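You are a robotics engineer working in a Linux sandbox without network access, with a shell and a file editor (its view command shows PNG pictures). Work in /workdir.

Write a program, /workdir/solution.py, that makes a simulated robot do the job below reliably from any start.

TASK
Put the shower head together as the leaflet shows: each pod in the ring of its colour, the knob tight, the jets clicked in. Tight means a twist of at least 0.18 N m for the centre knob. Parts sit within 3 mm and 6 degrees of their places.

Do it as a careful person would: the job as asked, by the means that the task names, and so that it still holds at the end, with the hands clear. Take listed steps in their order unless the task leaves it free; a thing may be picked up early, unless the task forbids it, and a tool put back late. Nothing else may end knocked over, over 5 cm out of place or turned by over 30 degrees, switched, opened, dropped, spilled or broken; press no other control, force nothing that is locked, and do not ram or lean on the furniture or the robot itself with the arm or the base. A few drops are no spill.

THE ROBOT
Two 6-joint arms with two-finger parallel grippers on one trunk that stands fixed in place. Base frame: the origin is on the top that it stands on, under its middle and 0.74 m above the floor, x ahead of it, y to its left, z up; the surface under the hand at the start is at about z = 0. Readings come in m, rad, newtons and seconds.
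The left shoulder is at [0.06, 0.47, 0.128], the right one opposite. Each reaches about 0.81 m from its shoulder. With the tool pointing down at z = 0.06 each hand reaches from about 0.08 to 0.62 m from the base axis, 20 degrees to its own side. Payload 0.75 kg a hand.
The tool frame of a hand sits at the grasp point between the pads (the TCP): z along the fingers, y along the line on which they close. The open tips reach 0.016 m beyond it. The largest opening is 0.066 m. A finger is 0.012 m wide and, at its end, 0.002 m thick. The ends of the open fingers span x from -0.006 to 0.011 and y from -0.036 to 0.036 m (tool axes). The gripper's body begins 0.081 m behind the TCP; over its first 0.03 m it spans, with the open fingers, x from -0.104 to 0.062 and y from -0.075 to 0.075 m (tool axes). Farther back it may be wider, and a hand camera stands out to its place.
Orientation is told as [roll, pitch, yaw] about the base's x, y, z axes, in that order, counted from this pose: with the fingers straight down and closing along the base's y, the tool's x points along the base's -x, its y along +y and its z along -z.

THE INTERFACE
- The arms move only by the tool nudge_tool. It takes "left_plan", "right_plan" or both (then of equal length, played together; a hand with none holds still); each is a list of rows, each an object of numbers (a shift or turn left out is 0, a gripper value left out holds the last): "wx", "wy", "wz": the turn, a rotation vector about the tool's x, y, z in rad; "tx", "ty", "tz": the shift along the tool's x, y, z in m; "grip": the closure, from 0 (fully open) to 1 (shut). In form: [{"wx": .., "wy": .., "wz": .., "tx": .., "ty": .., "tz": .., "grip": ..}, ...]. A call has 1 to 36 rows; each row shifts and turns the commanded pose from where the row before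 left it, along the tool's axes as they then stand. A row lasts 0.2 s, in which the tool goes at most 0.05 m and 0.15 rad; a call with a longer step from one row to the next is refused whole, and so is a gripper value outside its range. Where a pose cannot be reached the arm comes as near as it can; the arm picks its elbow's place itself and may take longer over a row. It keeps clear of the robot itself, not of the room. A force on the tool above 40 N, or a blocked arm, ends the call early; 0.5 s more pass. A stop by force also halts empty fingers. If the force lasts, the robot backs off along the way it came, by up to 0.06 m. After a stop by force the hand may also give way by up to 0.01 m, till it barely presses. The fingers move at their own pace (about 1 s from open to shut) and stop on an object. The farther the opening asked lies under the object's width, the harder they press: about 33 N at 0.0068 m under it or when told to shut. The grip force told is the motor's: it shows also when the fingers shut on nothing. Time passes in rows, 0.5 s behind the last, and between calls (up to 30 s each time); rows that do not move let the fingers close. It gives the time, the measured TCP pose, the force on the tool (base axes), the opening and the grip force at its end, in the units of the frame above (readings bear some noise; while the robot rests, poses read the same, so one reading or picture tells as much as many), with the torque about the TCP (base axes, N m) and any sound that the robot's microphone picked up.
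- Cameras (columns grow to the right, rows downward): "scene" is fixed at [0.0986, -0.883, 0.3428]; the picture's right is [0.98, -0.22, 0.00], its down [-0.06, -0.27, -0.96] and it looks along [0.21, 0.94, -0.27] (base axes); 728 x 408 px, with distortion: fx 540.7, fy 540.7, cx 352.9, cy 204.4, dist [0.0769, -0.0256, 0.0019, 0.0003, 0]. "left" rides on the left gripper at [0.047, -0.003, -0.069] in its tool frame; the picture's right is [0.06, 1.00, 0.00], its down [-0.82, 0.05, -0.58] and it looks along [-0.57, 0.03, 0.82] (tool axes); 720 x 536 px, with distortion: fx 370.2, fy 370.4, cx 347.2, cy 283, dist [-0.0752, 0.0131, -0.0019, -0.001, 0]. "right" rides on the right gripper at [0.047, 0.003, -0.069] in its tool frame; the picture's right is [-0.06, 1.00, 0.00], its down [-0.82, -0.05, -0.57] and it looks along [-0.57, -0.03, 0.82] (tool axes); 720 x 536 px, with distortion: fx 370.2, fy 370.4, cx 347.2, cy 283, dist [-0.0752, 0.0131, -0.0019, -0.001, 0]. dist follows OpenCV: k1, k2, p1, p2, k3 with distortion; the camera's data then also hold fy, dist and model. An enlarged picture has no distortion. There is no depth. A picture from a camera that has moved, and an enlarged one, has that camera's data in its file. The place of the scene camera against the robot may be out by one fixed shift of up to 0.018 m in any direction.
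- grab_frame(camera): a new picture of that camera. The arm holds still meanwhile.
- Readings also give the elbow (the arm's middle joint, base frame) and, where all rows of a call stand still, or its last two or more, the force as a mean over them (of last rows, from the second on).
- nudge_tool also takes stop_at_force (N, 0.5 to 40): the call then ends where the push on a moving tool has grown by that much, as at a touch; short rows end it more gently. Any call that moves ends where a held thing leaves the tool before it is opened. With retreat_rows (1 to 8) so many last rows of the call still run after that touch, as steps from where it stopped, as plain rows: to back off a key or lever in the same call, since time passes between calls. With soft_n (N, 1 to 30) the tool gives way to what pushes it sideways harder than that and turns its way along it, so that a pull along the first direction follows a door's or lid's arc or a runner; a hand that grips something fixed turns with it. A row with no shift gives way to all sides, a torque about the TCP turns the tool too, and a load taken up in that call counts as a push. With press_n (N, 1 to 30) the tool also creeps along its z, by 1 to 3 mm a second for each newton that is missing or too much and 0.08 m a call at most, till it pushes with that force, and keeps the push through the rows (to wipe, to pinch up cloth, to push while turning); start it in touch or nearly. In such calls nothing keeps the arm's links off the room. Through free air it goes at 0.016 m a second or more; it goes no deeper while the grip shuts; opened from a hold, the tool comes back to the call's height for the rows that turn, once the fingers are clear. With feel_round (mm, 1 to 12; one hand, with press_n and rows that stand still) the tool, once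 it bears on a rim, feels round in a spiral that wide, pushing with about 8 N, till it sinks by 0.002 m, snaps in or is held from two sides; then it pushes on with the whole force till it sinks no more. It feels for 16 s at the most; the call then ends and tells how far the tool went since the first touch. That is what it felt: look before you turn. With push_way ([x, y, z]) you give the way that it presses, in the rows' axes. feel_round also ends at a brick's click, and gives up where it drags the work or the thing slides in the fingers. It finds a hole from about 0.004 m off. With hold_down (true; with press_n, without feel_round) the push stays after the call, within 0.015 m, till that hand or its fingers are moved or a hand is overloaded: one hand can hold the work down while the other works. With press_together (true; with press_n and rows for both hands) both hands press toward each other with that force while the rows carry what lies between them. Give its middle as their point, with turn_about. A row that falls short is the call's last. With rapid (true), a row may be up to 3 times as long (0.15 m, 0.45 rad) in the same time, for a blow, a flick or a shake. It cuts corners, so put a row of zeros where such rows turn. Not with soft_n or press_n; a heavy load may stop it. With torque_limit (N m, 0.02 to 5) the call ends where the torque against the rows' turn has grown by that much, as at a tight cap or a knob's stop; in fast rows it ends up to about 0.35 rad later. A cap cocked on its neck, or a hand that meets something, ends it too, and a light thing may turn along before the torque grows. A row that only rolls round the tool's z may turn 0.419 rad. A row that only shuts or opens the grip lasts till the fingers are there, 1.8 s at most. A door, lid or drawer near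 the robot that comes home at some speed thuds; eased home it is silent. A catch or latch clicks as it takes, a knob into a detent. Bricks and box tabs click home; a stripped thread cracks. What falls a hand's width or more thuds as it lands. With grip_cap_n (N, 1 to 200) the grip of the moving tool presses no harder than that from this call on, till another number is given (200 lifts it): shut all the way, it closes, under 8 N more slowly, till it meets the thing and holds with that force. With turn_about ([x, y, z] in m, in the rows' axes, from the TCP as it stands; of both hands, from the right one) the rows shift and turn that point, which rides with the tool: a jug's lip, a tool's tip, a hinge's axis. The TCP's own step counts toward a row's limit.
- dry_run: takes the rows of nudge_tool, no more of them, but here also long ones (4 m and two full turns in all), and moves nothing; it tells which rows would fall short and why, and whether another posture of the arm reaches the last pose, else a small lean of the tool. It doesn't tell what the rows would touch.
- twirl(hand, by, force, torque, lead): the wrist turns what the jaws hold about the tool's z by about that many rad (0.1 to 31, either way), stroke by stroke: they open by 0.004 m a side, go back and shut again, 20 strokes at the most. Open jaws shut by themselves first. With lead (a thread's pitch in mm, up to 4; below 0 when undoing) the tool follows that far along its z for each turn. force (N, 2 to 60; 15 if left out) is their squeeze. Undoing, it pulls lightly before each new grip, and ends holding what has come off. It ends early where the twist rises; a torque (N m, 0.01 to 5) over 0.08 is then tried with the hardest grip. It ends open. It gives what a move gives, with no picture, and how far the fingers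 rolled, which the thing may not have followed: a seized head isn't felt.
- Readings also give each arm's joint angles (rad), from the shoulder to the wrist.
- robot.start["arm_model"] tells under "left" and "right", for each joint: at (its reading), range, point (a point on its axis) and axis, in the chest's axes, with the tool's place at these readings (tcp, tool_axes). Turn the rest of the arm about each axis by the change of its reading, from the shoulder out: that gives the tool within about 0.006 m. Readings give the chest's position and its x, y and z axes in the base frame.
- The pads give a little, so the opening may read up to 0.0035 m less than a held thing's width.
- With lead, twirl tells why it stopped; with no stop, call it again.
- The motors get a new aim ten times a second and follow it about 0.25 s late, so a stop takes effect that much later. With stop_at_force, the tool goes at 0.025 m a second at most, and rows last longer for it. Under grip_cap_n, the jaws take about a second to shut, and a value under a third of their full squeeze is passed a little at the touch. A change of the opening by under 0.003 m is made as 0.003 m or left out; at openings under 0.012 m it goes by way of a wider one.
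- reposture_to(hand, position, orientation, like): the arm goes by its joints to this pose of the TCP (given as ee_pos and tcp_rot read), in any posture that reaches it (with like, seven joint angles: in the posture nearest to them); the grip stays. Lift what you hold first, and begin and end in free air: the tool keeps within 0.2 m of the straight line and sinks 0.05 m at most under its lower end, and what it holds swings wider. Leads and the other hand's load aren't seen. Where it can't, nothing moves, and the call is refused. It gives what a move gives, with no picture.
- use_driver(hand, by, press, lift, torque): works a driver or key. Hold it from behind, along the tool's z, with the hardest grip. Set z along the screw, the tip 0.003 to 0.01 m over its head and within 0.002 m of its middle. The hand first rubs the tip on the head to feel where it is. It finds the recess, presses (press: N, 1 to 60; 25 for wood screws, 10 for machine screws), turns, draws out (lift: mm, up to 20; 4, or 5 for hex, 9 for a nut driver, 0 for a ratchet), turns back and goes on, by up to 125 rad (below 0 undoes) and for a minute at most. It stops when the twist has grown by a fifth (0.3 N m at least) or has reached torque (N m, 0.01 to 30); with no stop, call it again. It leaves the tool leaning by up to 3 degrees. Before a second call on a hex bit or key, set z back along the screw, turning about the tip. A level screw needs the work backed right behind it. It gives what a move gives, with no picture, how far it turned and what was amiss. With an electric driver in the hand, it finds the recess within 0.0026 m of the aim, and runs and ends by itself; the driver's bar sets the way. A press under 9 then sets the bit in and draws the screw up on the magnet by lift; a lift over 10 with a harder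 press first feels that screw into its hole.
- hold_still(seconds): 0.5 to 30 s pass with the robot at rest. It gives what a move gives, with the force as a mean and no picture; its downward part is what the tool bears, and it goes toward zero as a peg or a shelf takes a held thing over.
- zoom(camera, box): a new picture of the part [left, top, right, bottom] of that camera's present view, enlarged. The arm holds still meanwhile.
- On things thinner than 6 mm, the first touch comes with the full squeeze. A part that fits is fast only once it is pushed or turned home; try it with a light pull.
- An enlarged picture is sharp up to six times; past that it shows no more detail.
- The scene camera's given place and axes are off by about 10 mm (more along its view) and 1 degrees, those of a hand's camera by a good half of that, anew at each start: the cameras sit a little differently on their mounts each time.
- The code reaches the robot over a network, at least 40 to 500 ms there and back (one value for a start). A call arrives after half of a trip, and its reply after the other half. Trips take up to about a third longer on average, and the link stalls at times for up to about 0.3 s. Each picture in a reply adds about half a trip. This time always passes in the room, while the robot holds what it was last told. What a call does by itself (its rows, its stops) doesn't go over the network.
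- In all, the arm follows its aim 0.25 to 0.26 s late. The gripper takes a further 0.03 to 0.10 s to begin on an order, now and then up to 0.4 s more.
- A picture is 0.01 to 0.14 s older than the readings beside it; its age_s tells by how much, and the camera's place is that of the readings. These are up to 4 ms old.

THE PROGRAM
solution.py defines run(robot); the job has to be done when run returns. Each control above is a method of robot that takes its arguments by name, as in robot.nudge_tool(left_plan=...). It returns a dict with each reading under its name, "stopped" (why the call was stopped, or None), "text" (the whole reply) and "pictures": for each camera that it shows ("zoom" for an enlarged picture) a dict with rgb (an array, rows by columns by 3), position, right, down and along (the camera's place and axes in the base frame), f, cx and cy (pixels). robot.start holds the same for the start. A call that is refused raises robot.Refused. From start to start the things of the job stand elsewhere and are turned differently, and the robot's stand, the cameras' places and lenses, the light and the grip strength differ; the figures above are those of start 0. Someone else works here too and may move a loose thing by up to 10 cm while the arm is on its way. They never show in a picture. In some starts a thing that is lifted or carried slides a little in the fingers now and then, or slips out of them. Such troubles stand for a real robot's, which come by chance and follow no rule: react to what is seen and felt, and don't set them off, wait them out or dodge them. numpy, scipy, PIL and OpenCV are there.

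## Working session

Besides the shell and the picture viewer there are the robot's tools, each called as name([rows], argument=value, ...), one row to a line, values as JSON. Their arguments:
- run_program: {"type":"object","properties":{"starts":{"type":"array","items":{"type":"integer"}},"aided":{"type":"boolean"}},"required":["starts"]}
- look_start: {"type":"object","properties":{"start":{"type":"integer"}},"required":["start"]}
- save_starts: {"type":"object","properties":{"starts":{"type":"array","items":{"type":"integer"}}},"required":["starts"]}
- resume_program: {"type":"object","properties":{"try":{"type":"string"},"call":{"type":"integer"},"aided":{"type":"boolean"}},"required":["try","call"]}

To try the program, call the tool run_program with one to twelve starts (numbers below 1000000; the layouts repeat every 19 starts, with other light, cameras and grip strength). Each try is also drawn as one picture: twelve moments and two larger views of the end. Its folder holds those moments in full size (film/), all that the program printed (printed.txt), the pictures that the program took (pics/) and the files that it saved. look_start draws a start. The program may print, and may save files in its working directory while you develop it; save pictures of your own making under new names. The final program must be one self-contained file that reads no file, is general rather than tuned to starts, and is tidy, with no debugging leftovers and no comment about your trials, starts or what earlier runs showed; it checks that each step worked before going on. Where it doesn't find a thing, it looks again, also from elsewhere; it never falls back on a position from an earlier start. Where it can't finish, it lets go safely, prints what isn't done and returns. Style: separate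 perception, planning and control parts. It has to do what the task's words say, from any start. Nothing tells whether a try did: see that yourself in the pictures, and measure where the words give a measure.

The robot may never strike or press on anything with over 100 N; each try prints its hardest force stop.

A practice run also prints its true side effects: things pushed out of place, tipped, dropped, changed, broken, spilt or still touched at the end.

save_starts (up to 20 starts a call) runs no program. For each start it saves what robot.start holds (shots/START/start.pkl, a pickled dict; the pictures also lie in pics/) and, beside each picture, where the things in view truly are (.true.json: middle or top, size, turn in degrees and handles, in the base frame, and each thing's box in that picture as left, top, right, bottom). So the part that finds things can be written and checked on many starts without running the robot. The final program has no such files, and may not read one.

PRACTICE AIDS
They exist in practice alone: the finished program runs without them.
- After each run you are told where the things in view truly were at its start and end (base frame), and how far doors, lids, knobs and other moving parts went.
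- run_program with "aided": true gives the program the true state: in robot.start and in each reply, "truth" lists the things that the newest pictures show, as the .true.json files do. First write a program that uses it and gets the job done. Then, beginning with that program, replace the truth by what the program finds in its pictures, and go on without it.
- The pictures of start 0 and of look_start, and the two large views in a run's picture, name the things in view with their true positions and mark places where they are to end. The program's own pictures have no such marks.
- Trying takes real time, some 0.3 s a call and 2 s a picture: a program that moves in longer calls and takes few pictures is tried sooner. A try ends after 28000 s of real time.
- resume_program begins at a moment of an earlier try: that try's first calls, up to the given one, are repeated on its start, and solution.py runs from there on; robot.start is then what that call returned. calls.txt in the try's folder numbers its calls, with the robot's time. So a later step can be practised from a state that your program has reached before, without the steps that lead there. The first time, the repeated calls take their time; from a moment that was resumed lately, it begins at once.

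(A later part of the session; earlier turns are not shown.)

```bash
cd /workdir && cat exp/dbg.py exp/experiment.py; cut -c1-220 runs/016_start4/printed.txt | head -120; ls runs/016_start4
```

```text
# ---- debugging aids
import pickle, time, os
np.set_printoptions(precision=2, suppress=True, linewidth=220)
DBG = {"truth": [], "pics": 0, "off": np.zeros(3), "t0": time.time(), "views": []}
NAMES = {"white pod": "mineral bead pod", "black pod": "carbon bead pod", "brown pod": "clay bead pod", "rotor": "massage rotor", "jet": "jet nozzle"}
def log(*a):
    print("[%d p%d]" % (getattr(DBG.get("robot"), "_n", 0), DBG["pics"]), *a, flush=True)
def saw(reply, arm):
    DBG["pics"] += 1
    for t in reply.get("truth") or []:
        if "centre" in t:
            DBG["truth"] = [u for u in DBG["truth"] if u["name"] != t["name"] or (t["name"] == "jet nozzle" and apart(u["centre"], t["centre"]) > 0.008)] + [t]
    p = {k: v for k, v in reply["pictures"]["zoom"].items() if k != "rgb"}
    p.update(n=DBG["robot"]._n, side=arm.side, gap=arm.gap, errors=arm.calibration.errors.copy(), mount=arm.calibration.given_mount, truth=reply.get("truth"))
    with open("views.pkl", "ab") as f: pickle.dump(p, f)
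def true_of(kind, body):
    ts = [t for t in DBG["truth"] if t["name"] == NAMES.get(kind.name, kind.name)]
    if not ts: return ""
    t = min(ts, key=lambda t: apart(t["centre"], body.middle))
    return "| truth off %s tilt %s" % ((body.middle - t["centre"]) / MM, t.get("tilt"))
def log_fit(tag, kind, body, colour):
    log(tag, kind.name, "score %.2f col %.2f" % (body.score, colour), body.middle / MM, "tilt %.1f" % (tilt(body.frame) / DEG), true_of(kind, body))
def log_stock(bench):
    for kind, bodies in bench.stock.items():
        ts = [t for t in DBG["truth"] if t["name"] == NAMES.get(kind.name, kind.name)]
        log("stock", kind.name, " ".join("%.2f%s(%d,%d)" % (b.score, "*" if any(apart(t["centre"], b.middle) < 0.012 for t in ts) else "", *(b.middle[:2] / MM)) for b in bodies))
def log_errand(e, part, seat):
    log("errand", e.side, "SEAT" if e.place is seat else "to %s tilt %d" % (e.place.body.middle / MM, tilt(e.place.body.frame) / DEG), "merit %.1f" % e.merit, "open %.0f" % (e.opening / MM), "psi %.0f slant %.0f" % (np.arccos(np.clip(-e.grasp[:3, 2] @ part.axis, -1, 1)) / DEG, 180 - tilt(e.grasp) / DEG), "t=%.0f" % (time.time() - DBG["t0"]))
class _P(pickle.Pickler):
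    def persistent_id(self, o):
        if o is DBG["robot"]: return "robot"
        if isinstance(o, (Shape, Kind)): return next(k for k, v in globals().items() if v is o)
        if isinstance(o, type) and globals().get(o.__name__) is o: return o.__name__
class _U(pickle.Unpickler):
    def persistent_load(self, k): return DBG["robot"] if k == "robot" else globals()[k]
def checkpoint(bench, robot, tag):
    log("=====", tag, "t=%.0f clock=%s" % (time.time() - DBG["t0"], bench.arms["right"].reply.get("clock")))
    with open("state%d.pkl" % robot._n, "wb") as f: _P(f).dump(bench)
def restore(bench, robot):
    DBG["robot"] = robot
    return bench
def make_bench(robot):
    DBG["robot"] = robot
    if RESUME:
        import io
        b = _U(io.BytesIO(RESUME)).load()
        for a in b.arms.values(): a.held = getattr(a, 'held', None)
        return b
    with open("start.pkl", "wb") as f: pickle.dump({k: v for k, v in robot.start.items() if k != "pictures"}, f)
    return Bench(robot)
def sounds(arm):
    return [l for l in arm.reply["text"].split("\n") if not l.startswith(("left_", "right_", "chest", "clock", "right joints", "left joints", "stops so"))]
def tell(arm, tag, ref):
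    log("   EXP", tag, (arm.tool[:3, 3] - ref) / MM, "roll %.3f/%.3f" % (arm.joints[5], arm.aim[5] + arm.calibration.offsets[5]), arm.reading("force"), arm.reading("moment"), "gap %.1f" % (arm.gap / MM), sounds(arm))
def knob_experiment(fitter, h, seat):
    arm = h.arm; foot = arm.held.frame[:3, 3]; ref = arm.tool[:3, 3].copy(); centre = arm.joints
    tell(arm, "start", ref)
    for k in range(10):
        arm.push(foot, 1.5)
        try:
            arm.roll(2.6 - arm.joints[5], torque_limit=0.12); tell(arm, "stroke", ref)
        except Setback:
            tell(arm, "STOP", ref); break
        arm.relax(); arm.set_gap(0.036); arm.roll(-5.2); tell(arm, "back", ref); arm.set_gap(0)
    arm.look(seat.body.middle, 0.06)
    arm.set_gap(0.036); arm.roll(-1 - arm.joints[5]); arm.set_gap(0); tell(arm, "regrip", ref)
    for k in range(24):
        arm.roll(0.03, rest=5); tell(arm, "step", ref)
    arm.look(seat.body.middle, 0.06)
def jet_experiment(fitter, h, step, seat):
    arm = h.arm; axes = arm.tool[:3, :3]
    fitter.seen_in_seat(step); seat = step.seat(fitter.bench.bowl)
    tip = np.array([PAD_MIDDLE, 0, FINGER_END]); top = carry(seat.body.frame, UP * JET.height)
    goal = pose(top - axes @ tip, axes); ref = goal[:3, 3]
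    fitter.bench.travel(arm, shifted(goal, UP * 0.022), 0.0)
    arm.line_up(shifted(goal, UP * 0.006), tip, 0.8 * MM); arm.sink(0.006); tell(arm, "on", ref)
    try:
        for f in (2, 5, 8, 11, 14, 17, 20, 23, 26):
            arm.push(tip, f); tell(arm, "press %d" % f, ref)
    except Setback: tell(arm, "STOP", ref)
    arm.relax(); tell(arm, "relaxed", ref); h.lift()
[1 p0] ===== centre knob t=2108 clock=2019.0
[4 p1] SETBACK the right arm stopped: stopped in row 2 (right hand): the force on the tool passed its limit at 53 N (the readings are from after the stop); the commanded pose is now the measured one
[9 p3] inspect right centre knob score 0.75 col 0.86 [ 479.15 -333.08   18.59] tilt 0.8 | truth off [ 0.15 -0.08 -2.41] tilt 0
[9 p3] errand right SEAT merit -4.6 open 43 psi 0 slant 1 t=2123
[11 p4]   hover 0.60 [ 0.  -0.4  0. ]
[12 p4]     line_up [ 1.79  1.16 -1.94] yaw 0.10 elbow 1.42
[13 p4]     line_up [ 0.5  -0.68  0.87] yaw 0.32 elbow 1.42
[15 p4]   at grasp [ 0.33 -0.5   0.69]
[16 p4]   gap 28.9 29.0 29.0 [ 1.05 -0.76 -0.01]
[19 p5]   in hand 0.76 [-1.01  0.   12.  ] -> [-0.39  0.14 11.94] axis [  0.17  -0.   -57.3 ] -> [ -1.01  -0.03 -57.29]
[20 p5]     line_up [ 2.   -0.21  0.27] yaw 0.14 elbow 0.80
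[21 p5]     line_up [ 0.21  1.53 -0.23] yaw -0.03 elbow 0.80
[22 p5]     line_up [-0.47  0.86  1.56] yaw -0.16 elbow 0.80
[23 p5]     line_up [ 0.23 -1.17 -2.03] yaw 0.15 elbow 0.81
[24 p5]     line_up [ 1.04 -0.76 -0.24] yaw 0.14 elbow 0.80
[25 p5]     line_up [1.04 0.81 1.05] yaw 0.19 elbow 0.79
[26 p5]     line_up [-0.38  0.26  0.26] yaw 0.25 elbow 0.80
[27 p6]   in hand 0.82 [-0.39  0.14 11.94] -> [-0.42  0.14 11.93] axis [ -1.01  -0.03 -57.29] -> [ -0.84  -0.   -57.29]
[27 p6]    lower [-0.38  0.26 15.26] [-0.5, 0.6, 0.7] []
[28 p6]    lower [0.36 0.37 8.37] [0.8, 0.6, 1.2] []
[28 p6]    lower [0.36 0.37 8.37] [0.8, 0.6, 1.2] []
[28 p6]    lower [0.36 0.37 8.37] [0.8, 0.6, 1.2] []
[29 p6]    lower [0.4  0.4  5.99] [-0.8, -0.9, 12.3] []
[30 p6]    lower [0.52 0.46 5.98] [1.2, 0.3, 13.1] []
[30 p6]    lower [0.52 0.46 5.98] [1.2, 0.3, 13.1] []
[30 p6]    lower [0.52 0.46 5.98] [1.2, 0.3, 13.1] []
[30 p6]    lower [0.52 0.46 5.98] [1.2, 0.3, 13.1] []
[30 p6]    EXP start [0. 0. 0.] roll -0.392/-0.391 [1.2, 0.3, 13.1] [-0.01, 0.05, 0.0] gap 28.9 []
[32 p6]    EXP stroke [-0.1   0.3  -0.71] roll 2.593/2.601 [0.1, 1.1, 6.4] [-0.12, 0.0, 0.01] gap 28.5 []
[35 p6]    EXP back [1.9  0.92 2.18] roll -2.607/-2.607 [1.2, 1.9, 1.1] [-0.04, 0.04, -0.02] gap 35.5 []
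[38 p6]    EXP stroke [1.71 0.92 0.59] roll 2.593/2.600 [-1.2, -1.4, 10.3] [-0.04, 0.12, 0.03] gap 28.5 []
[41 p6]    EXP back [3.21 1.13 3.39] roll -2.609/-2.607 [-0.6, -1.4, -0.7] [-0.03, -0.04, 0.02] gap 35.5 []
[44 p6]    EXP stroke [1.81 1.42 1.88] roll 2.591/2.600 [-0.4, 3.4, 1.3] [-0.07, -0.03, 0.05] gap 28.5 []
[47 p6]    EXP back [2.82 1.33 5.17] roll -2.616/-2.609 [-3.5, -2.7, -0.5] [0.01, -0.08, -0.02] gap 36.3 []
[50 p6]    EXP stroke [2.21 2.22 3.75] roll 2.587/2.600 [-2.2, -0.3, 3.5] [-0.06, -0.13, 0.06] gap 28.5 []
[53 p6]    EXP back [4.32 2.75 7.43] roll -2.614/-2.613 [2.9, 2.9, 0.9] [0.0, 0.02, 0.01] gap 36.3 []
[55 p6] SETBACK the right arm stopped: stopped in row 6 (right hand): the held thing left the tool; the commanded pose is now the measured one
[63 p8] inspect right centre knob score 0.77 col 0.72 [416.47 -69.97  75.  ] tilt 0.8 | truth off [-0.53  0.03 -2.  ] tilt 0
[67 p10]    bowl 0.82 [ 1.52  0.91 -0.06] -0.19 heading -0.17
[67 p10] seat check centre knob score 0.60 col 0.72 [416.56 -70.04  75.09] tilt 1.0 | truth off [-0.44 -0.04 -1.91] tilt 0
[67 p10]    off seat [ 0.11 -0.57  3.05] 0.93
[67 p10] ===== jet t=2400 clock=2233.6
[71 p12] inspect right jet score 0.90 col 0.94 [ 240.92 -160.2    18.69] tilt 0.6 | truth off [-0.08 -0.2  -1.31] tilt 0
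[71 p12] errand right SEAT merit -1.8 open 27 psi 0 slant 1 t=2410
[73 p13]   hover 0.67 [ 0.2 -0.2  0. ]
[74 p13]     line_up [-0.54  0.89 -0.8 ] yaw 0.23 elbow 1.78
[76 p13]   at grasp [0.23 1.7  0.91]
[77 p13]   gap 11.3 13.0 28.8 [0.43 1.83 0.01]
[80 p14]   in hand 0.82 [ 4.75  0.   15.51] -> [ 4.4   0.12 15.35] axis [ -0.11  -0.   -57.3 ] -> [ -0.02   0.15 -57.3 ]
[81 p14]     line_up [ 0.32 -0.02  1.  ] yaw -0.04 elbow 0.37
[82 p15]   in hand 0.80 [ 4.4   0.12 15.35] -> [ 4.48  0.13 15.27] axis [ -0.02   0.15 -57.3 ] -> [ -0.2    0.04 -57.3 ]
[82 p15]    lower [ 0.32 -0.02  9.  ] [2.5, 2.8, -0.4] []
[83 p15]    lower [0.32 0.68 1.49] [5.2, 3.8, 1.5] []
[83 p15]    lower [0.32 0.68 1.49] [5.2, 3.8, 1.5] []
[84 p15]    lower [ 0.26  0.19 -0.99] [-3.2, -1.6, 6.5] []
[84 p15]    lower [ 0.26  0.19 -0.99] [-3.2, -1.6, 6.5] []
[84 p15]    lower [ 0.26  0.19 -0.99] [-3.2, -1.6, 6.5] []
[84 p15]    lower [ 0.26  0.19 -0.99] [-3.2, -1.6, 6.5] []
[91 p17]    bowl 0.82 [ 0.57  0.04 -0.02] 0.18 heading 0.01
[91 p17] seat check jet score 0.73 col 0.43 [440.23 -42.42  55.58] tilt 0.9 | truth off [-0.77  2.58 -4.42] tilt 0
[91 p17]    off seat [-0.78  3.04 -1.34] 0.72
[93 p17]     line_up [ 0.6  -1.18 -2.51] yaw 0.10 elbow 0.39
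[94 p17]     line_up [-0.11  0.85 -0.01] yaw 0.01 elbow 0.36
[95 p17]    EXP on [0.16 1.32 1.29] roll -0.112/-0.111 [5.7, 6.2, 1.2] [-0.05, 0.04, -0.03] gap 0.0 []
[96 p17]    EXP press 2 [0.06 1.32 1.19] roll -0.112/-0.112 [-2.6, -2.0, 5.2] [0.04, -0.06, 0.03] gap 0.0 []
[97 p17]    EXP press 5 [0.06 1.32 0.99] roll -0.112/-0.112 [3.0, 2.4, 13.4] [-0.13, 0.08, -0.04] gap 0.0 []
[98 p17]    EXP press 8 [0.06 1.51 0.89] roll -0.112/-0.112 [1.3, 4.0, 17.5] [-0.18, 0.09, 0.01] gap 0.0 []
[99 p17]    EXP press 11 [-0.14  1.51  0.8 ] roll -0.113/-0.112 [2.0, 2.0, 19.9] [-0.1, 0.05, 0.02] gap 0.0 []
[100 p17]    EXP press 14 [-0.33  1.   -0.19] roll -0.112/-0.113 [-2.9, -2.2, 18.5] [0.05, -0.03, -0.01] gap 0.0 ['heard: snap']
[101 p17]    EXP press 17 [-0.33  1.   -0.19] roll -0.112/-0.112 [2.5, 2.9, 25.8] [-0.11, 0.11, -0.02] gap 0.0 []
[102 p17]    EXP press 20 [-0.23  1.   -0.29] roll -0.112/-0.112 [3.6, 4.1, 35.1] [-0.24, 0.17, 0.01] gap 0.0 []
[103 p17]    EXP STOP [-1.24  1.7   0.11] roll -0.112/-0.112 [-2.4, -2.4, 1.1] [0.07, -0.01, -0.02] gap 0.4 ['stopped in row 5 (right hand): the force on the tool passed its limit at 40 N (the readings are from after the
[104 p17]    EXP relaxed [-0.63  2.22  2.52] roll -0.112/-0.112 [-2.0, -0.6, -1.9] [0.02, -0.06, 0.01] gap 0.0 []
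[110 p19]    bowl 0.84 [ 0.23 -0.48  0.06] -0.80 heading -0.79
[110 p19] seat check jet score 0.64 col 0.44 [441.56 -45.93  56.86] tilt 0.6 | truth off [-0.44  0.07 -2.14] tilt 0
[110 p19]    off seat [ 0.13  0.33 -0.12] 0.76
[110 p19] ===== jet t=2602 clock=2355.6
[114 p21] inspect right jet score 0.89 col 0.91 [ 307.23 -319.15   18.75] tilt 0.5 | truth off [ 0.23 -0.15 -1.25] tilt 0
[114 p21] errand right SEAT merit -0.4 open 27 psi 0 slant 0 t=2612
[116 p22]   hover 0.69 [0. 0. 0.]
[117 p22]     line_up [ 1.49  1.06 -0.3 ] yaw 0.14 elbow 2.04
[118 p22]     line_up [ 0.16  0.44 -1.89] yaw 0.37 elbow 2.04
[121 p22]   at grasp [-0.04  0.76  1.13]
[122 p22]   gap 11.7 13.0 29.0 [-0.14  0.66  0.83]
[125 p23]   in hand 0.88 [ 3.13  0.   16.33] -> [ 2.86  0.07 16.27] axis [  0.06   0.   -57.3 ] -> [ -0.06   1.3  -57.28]
[126 p23]     line_up [0.47 1.63 1.11] yaw 0.17 elbow 0.72
[127 p23]     line_up [-0.14  0.52  0.22] yaw 0.07 elbow 0.74
[128 p24]   in hand 0.87 [ 2.86  0.07 16.27] -> [ 2.94  0.08 16.23] axis [ -0.06   1.3  -57.28] -> [ -0.4    1.11 -57.28]
[128 p24]    lower [-0.14  0.52  8.22] [0.3, 0.6, 1.1] []
[129 p24]    lower [0.37 0.91 0.93] [1.9, 4.1, 11.7] []
[129 p24]    lower [0.37 0.91 0.93] [1.9, 4.1, 11.7] []
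[130 p24]    lower [0.37 1.01 0.83] [1.7, 2.2, 16.1] []
[130 p24]    lower [0.37 1.01 0.83] [1.7, 2.2, 16.1] []
[130 p24]    lower [0.37 1.01 0.83] [1.7, 2.2, 16.1] []
[130 p24]    lower [0.37 1.01 0.83] [1.7, 2.2, 16.1] []
[137 p26]    bowl 0.78 [-0.43  0.46 -0.09] -0.64 heading -1.43
[137 p26] seat check jet score 0.73 col 0.39 [393.38 -44.16  58.18] tilt 0.3 | truth off [ 0.38 -0.16 -1.82] tilt 0
[137 p26]    off seat [0.13 0.81 1.07] 0.41
[139 p26]     line_up [-0.68  2.5   1.49] yaw 0.20 elbow 0.71
[140 p26]     line_up [-1.24 -0.2  -1.9 ] yaw 0.28 elbow 0.73
[141 p26]     line_up [ 0.62  0.18 -0.11] yaw 0.22 elbow 0.72
[142 p26]    EXP on [0.7  0.11 1.41] roll -0.948/-0.948 [2.0, 2.3, 8.1] [-0.11, 0.07, 0.02] gap 0.0 []
[143 p26]    EXP press 2 [0.49 0.   1.29] roll -0.949/-0.948 [-2.5, -2.3, 6.8] [0.07, -0.03, -0.02] gap 0.0 []
[144 p26]    EXP press 5 [0.49 0.11 1.2 ] roll -0.948/-0.949 [-1.1, -1.7, 12.3] [0.02, -0.06, 0.03] gap 0.0 []
[145 p26]    EXP press 8 [0.59 0.11 1.11] roll -0.948/-0.948 [3.2, 1.3, 17.5] [-0.14, 0.03, -0.05] gap 0.0 []
[146 p26]    EXP press 11 [0.3  0.11 1.12] roll -0.946/-0.948 [-1.5, -2.0, 17.0] [0.01, -0.09, 0.02] gap 0.0 []
[147 p26]    EXP press 14 [ 0.2  -0.08 -0.25] roll -0.943/-0.946 [1.0, 0.0, 21.7] [-0.02, -0.05, -0.04] gap 0.0 ['heard: snap']
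[148 p26]    EXP press 17 [ 0.   -0.08 -0.24] roll -0.942/-0.943 [-1.6, -3.6, 22.0] [0.01, -0.08, 0.03] gap 0.0 []
[149 p26]    EXP press 20 [ 0.   -0.08 -0.24] roll -0.942/-0.942 [1.0, 0.7, 25.7] [-0.12, 0.0, 0.02] gap 0.0 []
[150 p26]    EXP press 23 [-0.1  -0.08 -0.34] roll -0.942/-0.942 [0.3, -1.7, 35.7] [-0.05, -0.15, 0.03] gap 0.0 []
[151 p26]    EXP STOP [ 0.5  -0.28  0.06] roll -0.939/-0.939 [0.6, 1.2, 2.2] [-0.08, 0.03, 0.0] gap 0.4 ['stopped in row 3 (right hand): the force on the tool passed its limit at 41 N (the readings are from after the sto
[152 p26]    EXP relaxed [1.69 1.04 2.16] roll -0.939/-0.939 [3.7, 4.9, 0.2] [-0.05, 0.08, 0.01] gap 0.0 []
[158 p28]    bowl 0.28 [-0.29  0.54 -0.19] 0.72 heading -0.72
[158 p28] seat check jet score 0.70 col 0.23 [392.56 -43.12  54.64] tilt 1.0 | truth off [ 0.56  2.88 -4.36] tilt 0
[158 p28]    off seat [-0.72  1.93 -2.47] 1.03
[158 p28] SETBACK it is not seen in its seat
[165 p30] inspect right jet score 0.86 col 0.62 [391.89 -46.34  57.59] tilt 0.2 | truth off [-0.11 -0.34 -1.41] tilt 0
[169 p32]    bowl 0.29 [-0.35  0.36  0.18] 0.79 heading -0.65
[169 p32] seat check jet score 0.70 col 0.24 [392.4  -44.18  55.69] tilt 0.7 | truth off [ 0.4   1.82 -3.31] tilt 0
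[169 p32]    off seat [-0.87  0.82 -1.42] 0.63
calls.txt
film
film.png
pics
printed.txt
solution.py
state1.pkl
state110.pkl
state169.pkl
state216.pkl
state67.pkl
views.pkl
```

```bash
cd /workdir && cut -c1-200 runs/016_start4/printed.txt | sed -n 120,260p | grep -v "lower \[" ; head -8 runs/016_start4/calls.txt | cut -c1-400
```

```text
[169 p32]    off seat [-0.87  0.82 -1.42] 0.63
[169 p32] ===== jet t=2828 clock=2531.1
[173 p34] inspect right jet score 0.89 col 0.93 [ 233.07 -227.23   18.79] tilt 0.3 | truth off [ 0.07 -0.23 -1.21] tilt 0
[173 p34] errand right SEAT merit -0.2 open 27 psi 0 slant 0 t=2838
[175 p35]   hover 0.69 [0. 0. 0.]
[176 p35]     line_up [ 0.27  0.9  -0.95] yaw -0.00 elbow 2.01
[178 p35]   at grasp [0.11 0.7  0.67]
[179 p35]   gap 11.7 13.0 28.7 [0.61 1.26 0.36]
[182 p36]   in hand 0.83 [ 4.39  0.   15.87] -> [ 3.9   0.14 15.45] axis [  0.01  -0.   -57.3 ] -> [  0.05  -0.19 -57.3 ]
[183 p36]     line_up [ 0.49  1.47 -1.1 ] yaw 0.03 elbow 1.02
[184 p36]     line_up [0.54 0.73 1.37] yaw 0.02 elbow 1.02
[185 p36]     line_up [0.35 0.05 0.47] yaw 0.03 elbow 1.02
[186 p37]   in hand 0.84 [ 3.9   0.14 15.45] -> [ 4.03  0.13 15.26] axis [  0.05  -0.19 -57.3 ] -> [ -0.2   -0.02 -57.3 ]
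[196 p39]    bowl 0.80 [ 0.5   0.09 -0.09] 0.64 heading -0.80
[196 p39] seat check jet score 0.74 col 0.86 [393.19 -92.99  58.25] tilt 0.6 | truth off [ 0.19  0.01 -1.75] tilt 0
[196 p39]    off seat [0.46 0.18 1.25] 0.80
[198 p39]     line_up [1.39 1.38 0.2 ] yaw -0.06 elbow 1.02
[199 p39]     line_up [ 1.49 -0.36 -0.69] yaw -0.06 elbow 1.03
[200 p39]     line_up [0.11 0.5  0.2 ] yaw 0.06 elbow 1.04
[201 p39]    EXP on [-0.46 -0.22  1.62] roll -0.178/-0.176 [0.1, -0.9, 7.2] [-0.15, 0.11, -0.01] gap 0.0 []
[202 p39]    EXP press 2 [-0.57 -0.32  1.42] roll -0.178/-0.178 [-1.9, -1.1, 11.7] [-0.04, 0.07, -0.03] gap 0.0 []
[203 p39]    EXP press 5 [-0.57 -0.32  1.32] roll -0.178/-0.178 [-0.5, -0.9, 12.1] [-0.15, 0.09, 0.01] gap 0.0 []
[204 p39]    EXP press 8 [-0.67 -0.32  1.22] roll -0.178/-0.178 [-0.8, -0.3, 17.0] [-0.13, 0.04, 0.0] gap 0.0 []
[205 p39]    EXP press 11 [-0.57 -0.63  0.31] roll -0.182/-0.178 [0.1, -0.6, 17.1] [-0.1, 0.0, 0.01] gap 0.0 ['heard: snap']
[206 p39]    EXP press 14 [-0.58 -0.64  0.2 ] roll -0.183/-0.182 [0.5, 1.4, 24.7] [-0.19, 0.11, -0.01] gap 0.0 []
[207 p39]    EXP press 17 [-0.48 -0.74  0.19] roll -0.187/-0.183 [-0.9, 1.0, 25.2] [-0.03, 0.02, 0.0] gap 0.0 []
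[208 p39]    EXP press 20 [-0.48 -0.74  0.19] roll -0.187/-0.187 [-1.3, -0.7, 26.4] [-0.08, 0.05, -0.04] gap 0.0 []
[209 p39]    EXP press 23 [-0.48 -0.74  0.09] roll -0.187/-0.187 [0.9, 0.4, 31.5] [-0.14, 0.11, 0.0] gap 0.0 []
[210 p39]    EXP press 26 [-0.48 -0.74  0.09] roll -0.186/-0.187 [-1.6, -1.2, 33.1] [-0.04, -0.06, 0.0] gap 0.0 []
[211 p39]    EXP relaxed [ 0.34 -0.83  2.5 ] roll -0.186/-0.186 [-3.1, -1.4, -0.9] [0.07, -0.04, 0.02] gap 0.0 []
[216 p41]    bowl 0.86 [-0.13 -0.64  0.35] 0.15 heading -0.65
[216 p41] seat check jet score 0.75 col 0.77 [392.91 -93.81  57.61] tilt 0.8 | truth off [-0.09 -0.81 -1.39] tilt 0
[216 p41]    off seat [0.26 0.16 0.26] 0.94
[216 p41] ===== jet t=3044 clock=2681.1
[220 p43] inspect right jet score 0.89 col 0.89 [482.75  31.98  17.9 ] tilt 0.7 | truth off [-0.25 -0.02 -2.1 ] tilt 0
[220 p43] errand right SEAT merit -6.2 open 27 psi 20 slant 20 t=3054
[222 p44]   hover 0.70 [ 0.  -0.2  0. ]
[223 p44]     line_up [ 1.63 -0.86 -3.7 ] yaw -0.02 elbow 0.31
[224 p44]     line_up [1.01 0.72 4.21] yaw -0.02 elbow 0.28
[225 p44]   at grasp [ 0.52 -0.59 -5.68]
[226 p44]   gap 11.7 13.0 28.7 [ 1.9  -1.57 -6.79]
[227 p44] SETBACK it cannot be set down the way that it is held
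[238 p46] inspect right jet score 0.85 col 0.94 [485.04  34.63  17.67] tilt 0.5 | truth off [-0.96 -0.37 -2.33] tilt 0
[238 p46] errand right SEAT merit -8.3 open 27 psi 20 slant 20 t=3118
[240 p47]   hover 0.67 [-0.4 -0.2  0. ]
[241 p47]     line_up [ 0.47  0.24 -3.39] yaw -0.06 elbow 0.33
[243 p47]   at grasp [ 1.43  0.8  -0.71]
[244 p47]   gap 11.3 13.0 29.4 [ 1.64  0.32 -2.53]
[247 p48]   in hand 0.79 [ 1.23  0.   13.78] -> [ 2.01  0.52 13.92] axis [ 19.57  -0.   -53.85] -> [ 17.81  -3.77 -54.33]
[249 p49]   in hand 0.86 [ 2.01  0.52 13.92] -> [ 0.99  0.06 14.42] axis [ 17.81  -3.77 -54.33] -> [ 23.35   0.02 -52.32]
[251 p50]   in hand 0.86 [ 0.99  0.06 14.42] -> [ 1.01 -0.05 14.42] axis [ 23.35   0.02 -52.32] -> [ 23.22   0.8  -52.38]
[252 p50]     line_up [ 2.39  1.62 -0.71] yaw -0.04 elbow 0.73
[253 p50]     line_up [0.93 0.64 0.88] yaw 0.05 elbow 0.74
[254 p50]     line_up [ 0.47  0.41 -0.02] yaw 0.33 elbow 0.75
[255 p51]   in hand 0.86 [ 1.01 -0.05 14.42] -> [ 0.94 -0.01 14.52] axis [ 23.22   0.8  -52.38] -> [ 23.22   0.76 -52.38]
[263 p52]   in hand 0.87 [ 0.94 -0.01 14.52] -> [ 1.17 -0.01 14.17] axis [ 23.22   0.76 -52.38] -> [ 23.25   0.7  -52.36]
[265 p53]   in hand 0.87 [ 1.17 -0.01 14.17] -> [ 1.17 -0.01 14.15] axis [ 23.25   0.7  -52.36] -> [ 23.28   0.67 -52.35]
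[266 p53]     line_up [1.97 1.38 0.2 ] yaw 0.39 elbow 0.75
[267 p53]     line_up [ 0.3   0.36 -1.68] yaw 0.30 elbow 0.77
[268 p54]   in hand 0.88 [ 1.17 -0.01 14.15] -> [ 1.17  0.01 14.15] axis [ 23.28   0.67 -52.35] -> [ 23.28   0.66 -52.35]
[275 p55]   in hand 0.87 [ 1.17  0.01 14.15] -> [ 1.37  0.01 13.8 ] axis [ 23.28   0.66 -52.35] -> [ 23.45   0.98 -52.27]
[277 p56]   in hand 0.87 [ 1.37  0.01 13.8 ] -> [ 1.36 -0.   13.81] axis [ 23.45   0.98 -52.27] -> [ 23.48   1.07 -52.25]
[278 p56]     line_up [3.09 0.94 0.25] yaw -0.01 elbow 0.74
[279 p56]     line_up [ 0.05  1.12 -1.05] yaw 0.46 elbow 0.76
[280 p56]     line_up [-0.23  0.53 -0.96] yaw -0.22 elbow 0.76
[281 p57]   in hand 0.87 [ 1.36 -0.   13.81] -> [ 1.39  0.05 13.75] axis [ 23.48   1.07 -52.25] -> [ 23.46   0.58 -52.27]
[288 p58]   in hand 0.87 [ 1.39  0.05 13.75] -> [ 1.46  0.11 13.63] axis [ 23.46   0.58 -52.27] -> [ 23.56   0.07 -52.23]
[288 p58] SETBACK it would not go down
[299 p60] inspect right jet score 0.92 col 0.90 [483.4   36.58  18.  ] tilt 0.7 | truth off [-0.6  -0.42 -2.  ] tilt 0
[299 p60] errand right to [ 425.05 -180.     18.18] tilt 0 merit -5.2 open 27 psi 30 slant 29 t=3570
[301 p61]   hover 0.70 [-0.2  0.2  0. ]
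[302 p61]     line_up [-0.28  2.14 -2.65] yaw 0.34 elbow 0.66
[303 p61]     line_up [1.6  0.15 1.48] yaw -0.06 elbow 0.66
[304 p61]     line_up [0.87 0.85 0.96] yaw -0.10 elbow 0.66
[307 p61]   at grasp [0.52 0.41 1.15]
[308 p61]   gap 11.7 13.0 29.1 [ 0.21  0.14 -2.86]
[311 p62]   in hand 0.83 [ 3.35  0.   11.56] -> [ 3.19  0.13 12.06] axis [-28.71   0.   -49.58] -> [-28.45   0.5  -49.73]
[312 p62]     line_up [ 2.18  2.28 -4.28] yaw 0.06 elbow 1.81
[314 p62]     line_up [ 0.68  0.24 -0.99] yaw -0.13 elbow 1.82
[315 p63]   in hand 0.83 [ 3.19  0.13 12.06] -> [ 3.19  0.13 12.06] axis [-28.45   0.5  -49.73] -> [-28.27   0.41 -49.84]
[324 p65] inspect right jet score 0.83 col 0.96 [ 428.03 -176.89   18.24] tilt 0.2 | truth off [ 0.03  0.11 -1.76] tilt 0
[324 p65] errand right SEAT merit -0.3 open 27 psi 0 slant 0 t=3655
[326 p66]   hover 0.71 [ 0.2 -0.4  0. ]
[327 p66]     line_up [ 2.91  1.4  -2.4 ] yaw 0.25 elbow 1.26
[328 p66]     line_up [ 0.56  0.53 -1.29] yaw 0.15 elbow 1.27
[331 p66]   at grasp [0.58 0.87 0.02]
[332 p66]   gap 11.7 13.0 28.9 [-0.05  0.35 -1.18]
[335 p67]   in hand 0.85 [ 3.19  0.   14.32] -> [ 3.03  0.16 14.57] axis [ -0.6    0.   -57.29] -> [ -0.75  -0.5  -57.29]
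[336 p67]     line_up [ 1.61  2.07 -1.5 ] yaw 0.11 elbow 0.82
[337 p67]     line_up [ 0.5  -0.75 -1.37] yaw 0.34 elbow 0.82
[338 p67]     line_up [ 0.32  0.76 -1.39] yaw 0.10 elbow 0.82
[339 p68]   in hand 0.84 [ 3.03  0.16 14.57] -> [ 3.11  0.23 14.48] axis [ -0.75  -0.5  -57.29] -> [ -0.92  -0.31 -57.29]
1 1.0 s reposture_to
2 3.5 s nudge_tool
3 4.7 s reposture_to
4 7.2 s nudge_tool
5 7.6 s zoom
6 10.0 s nudge_tool
7 10.4 s zoom
8 13.0 s nudge_tool
```

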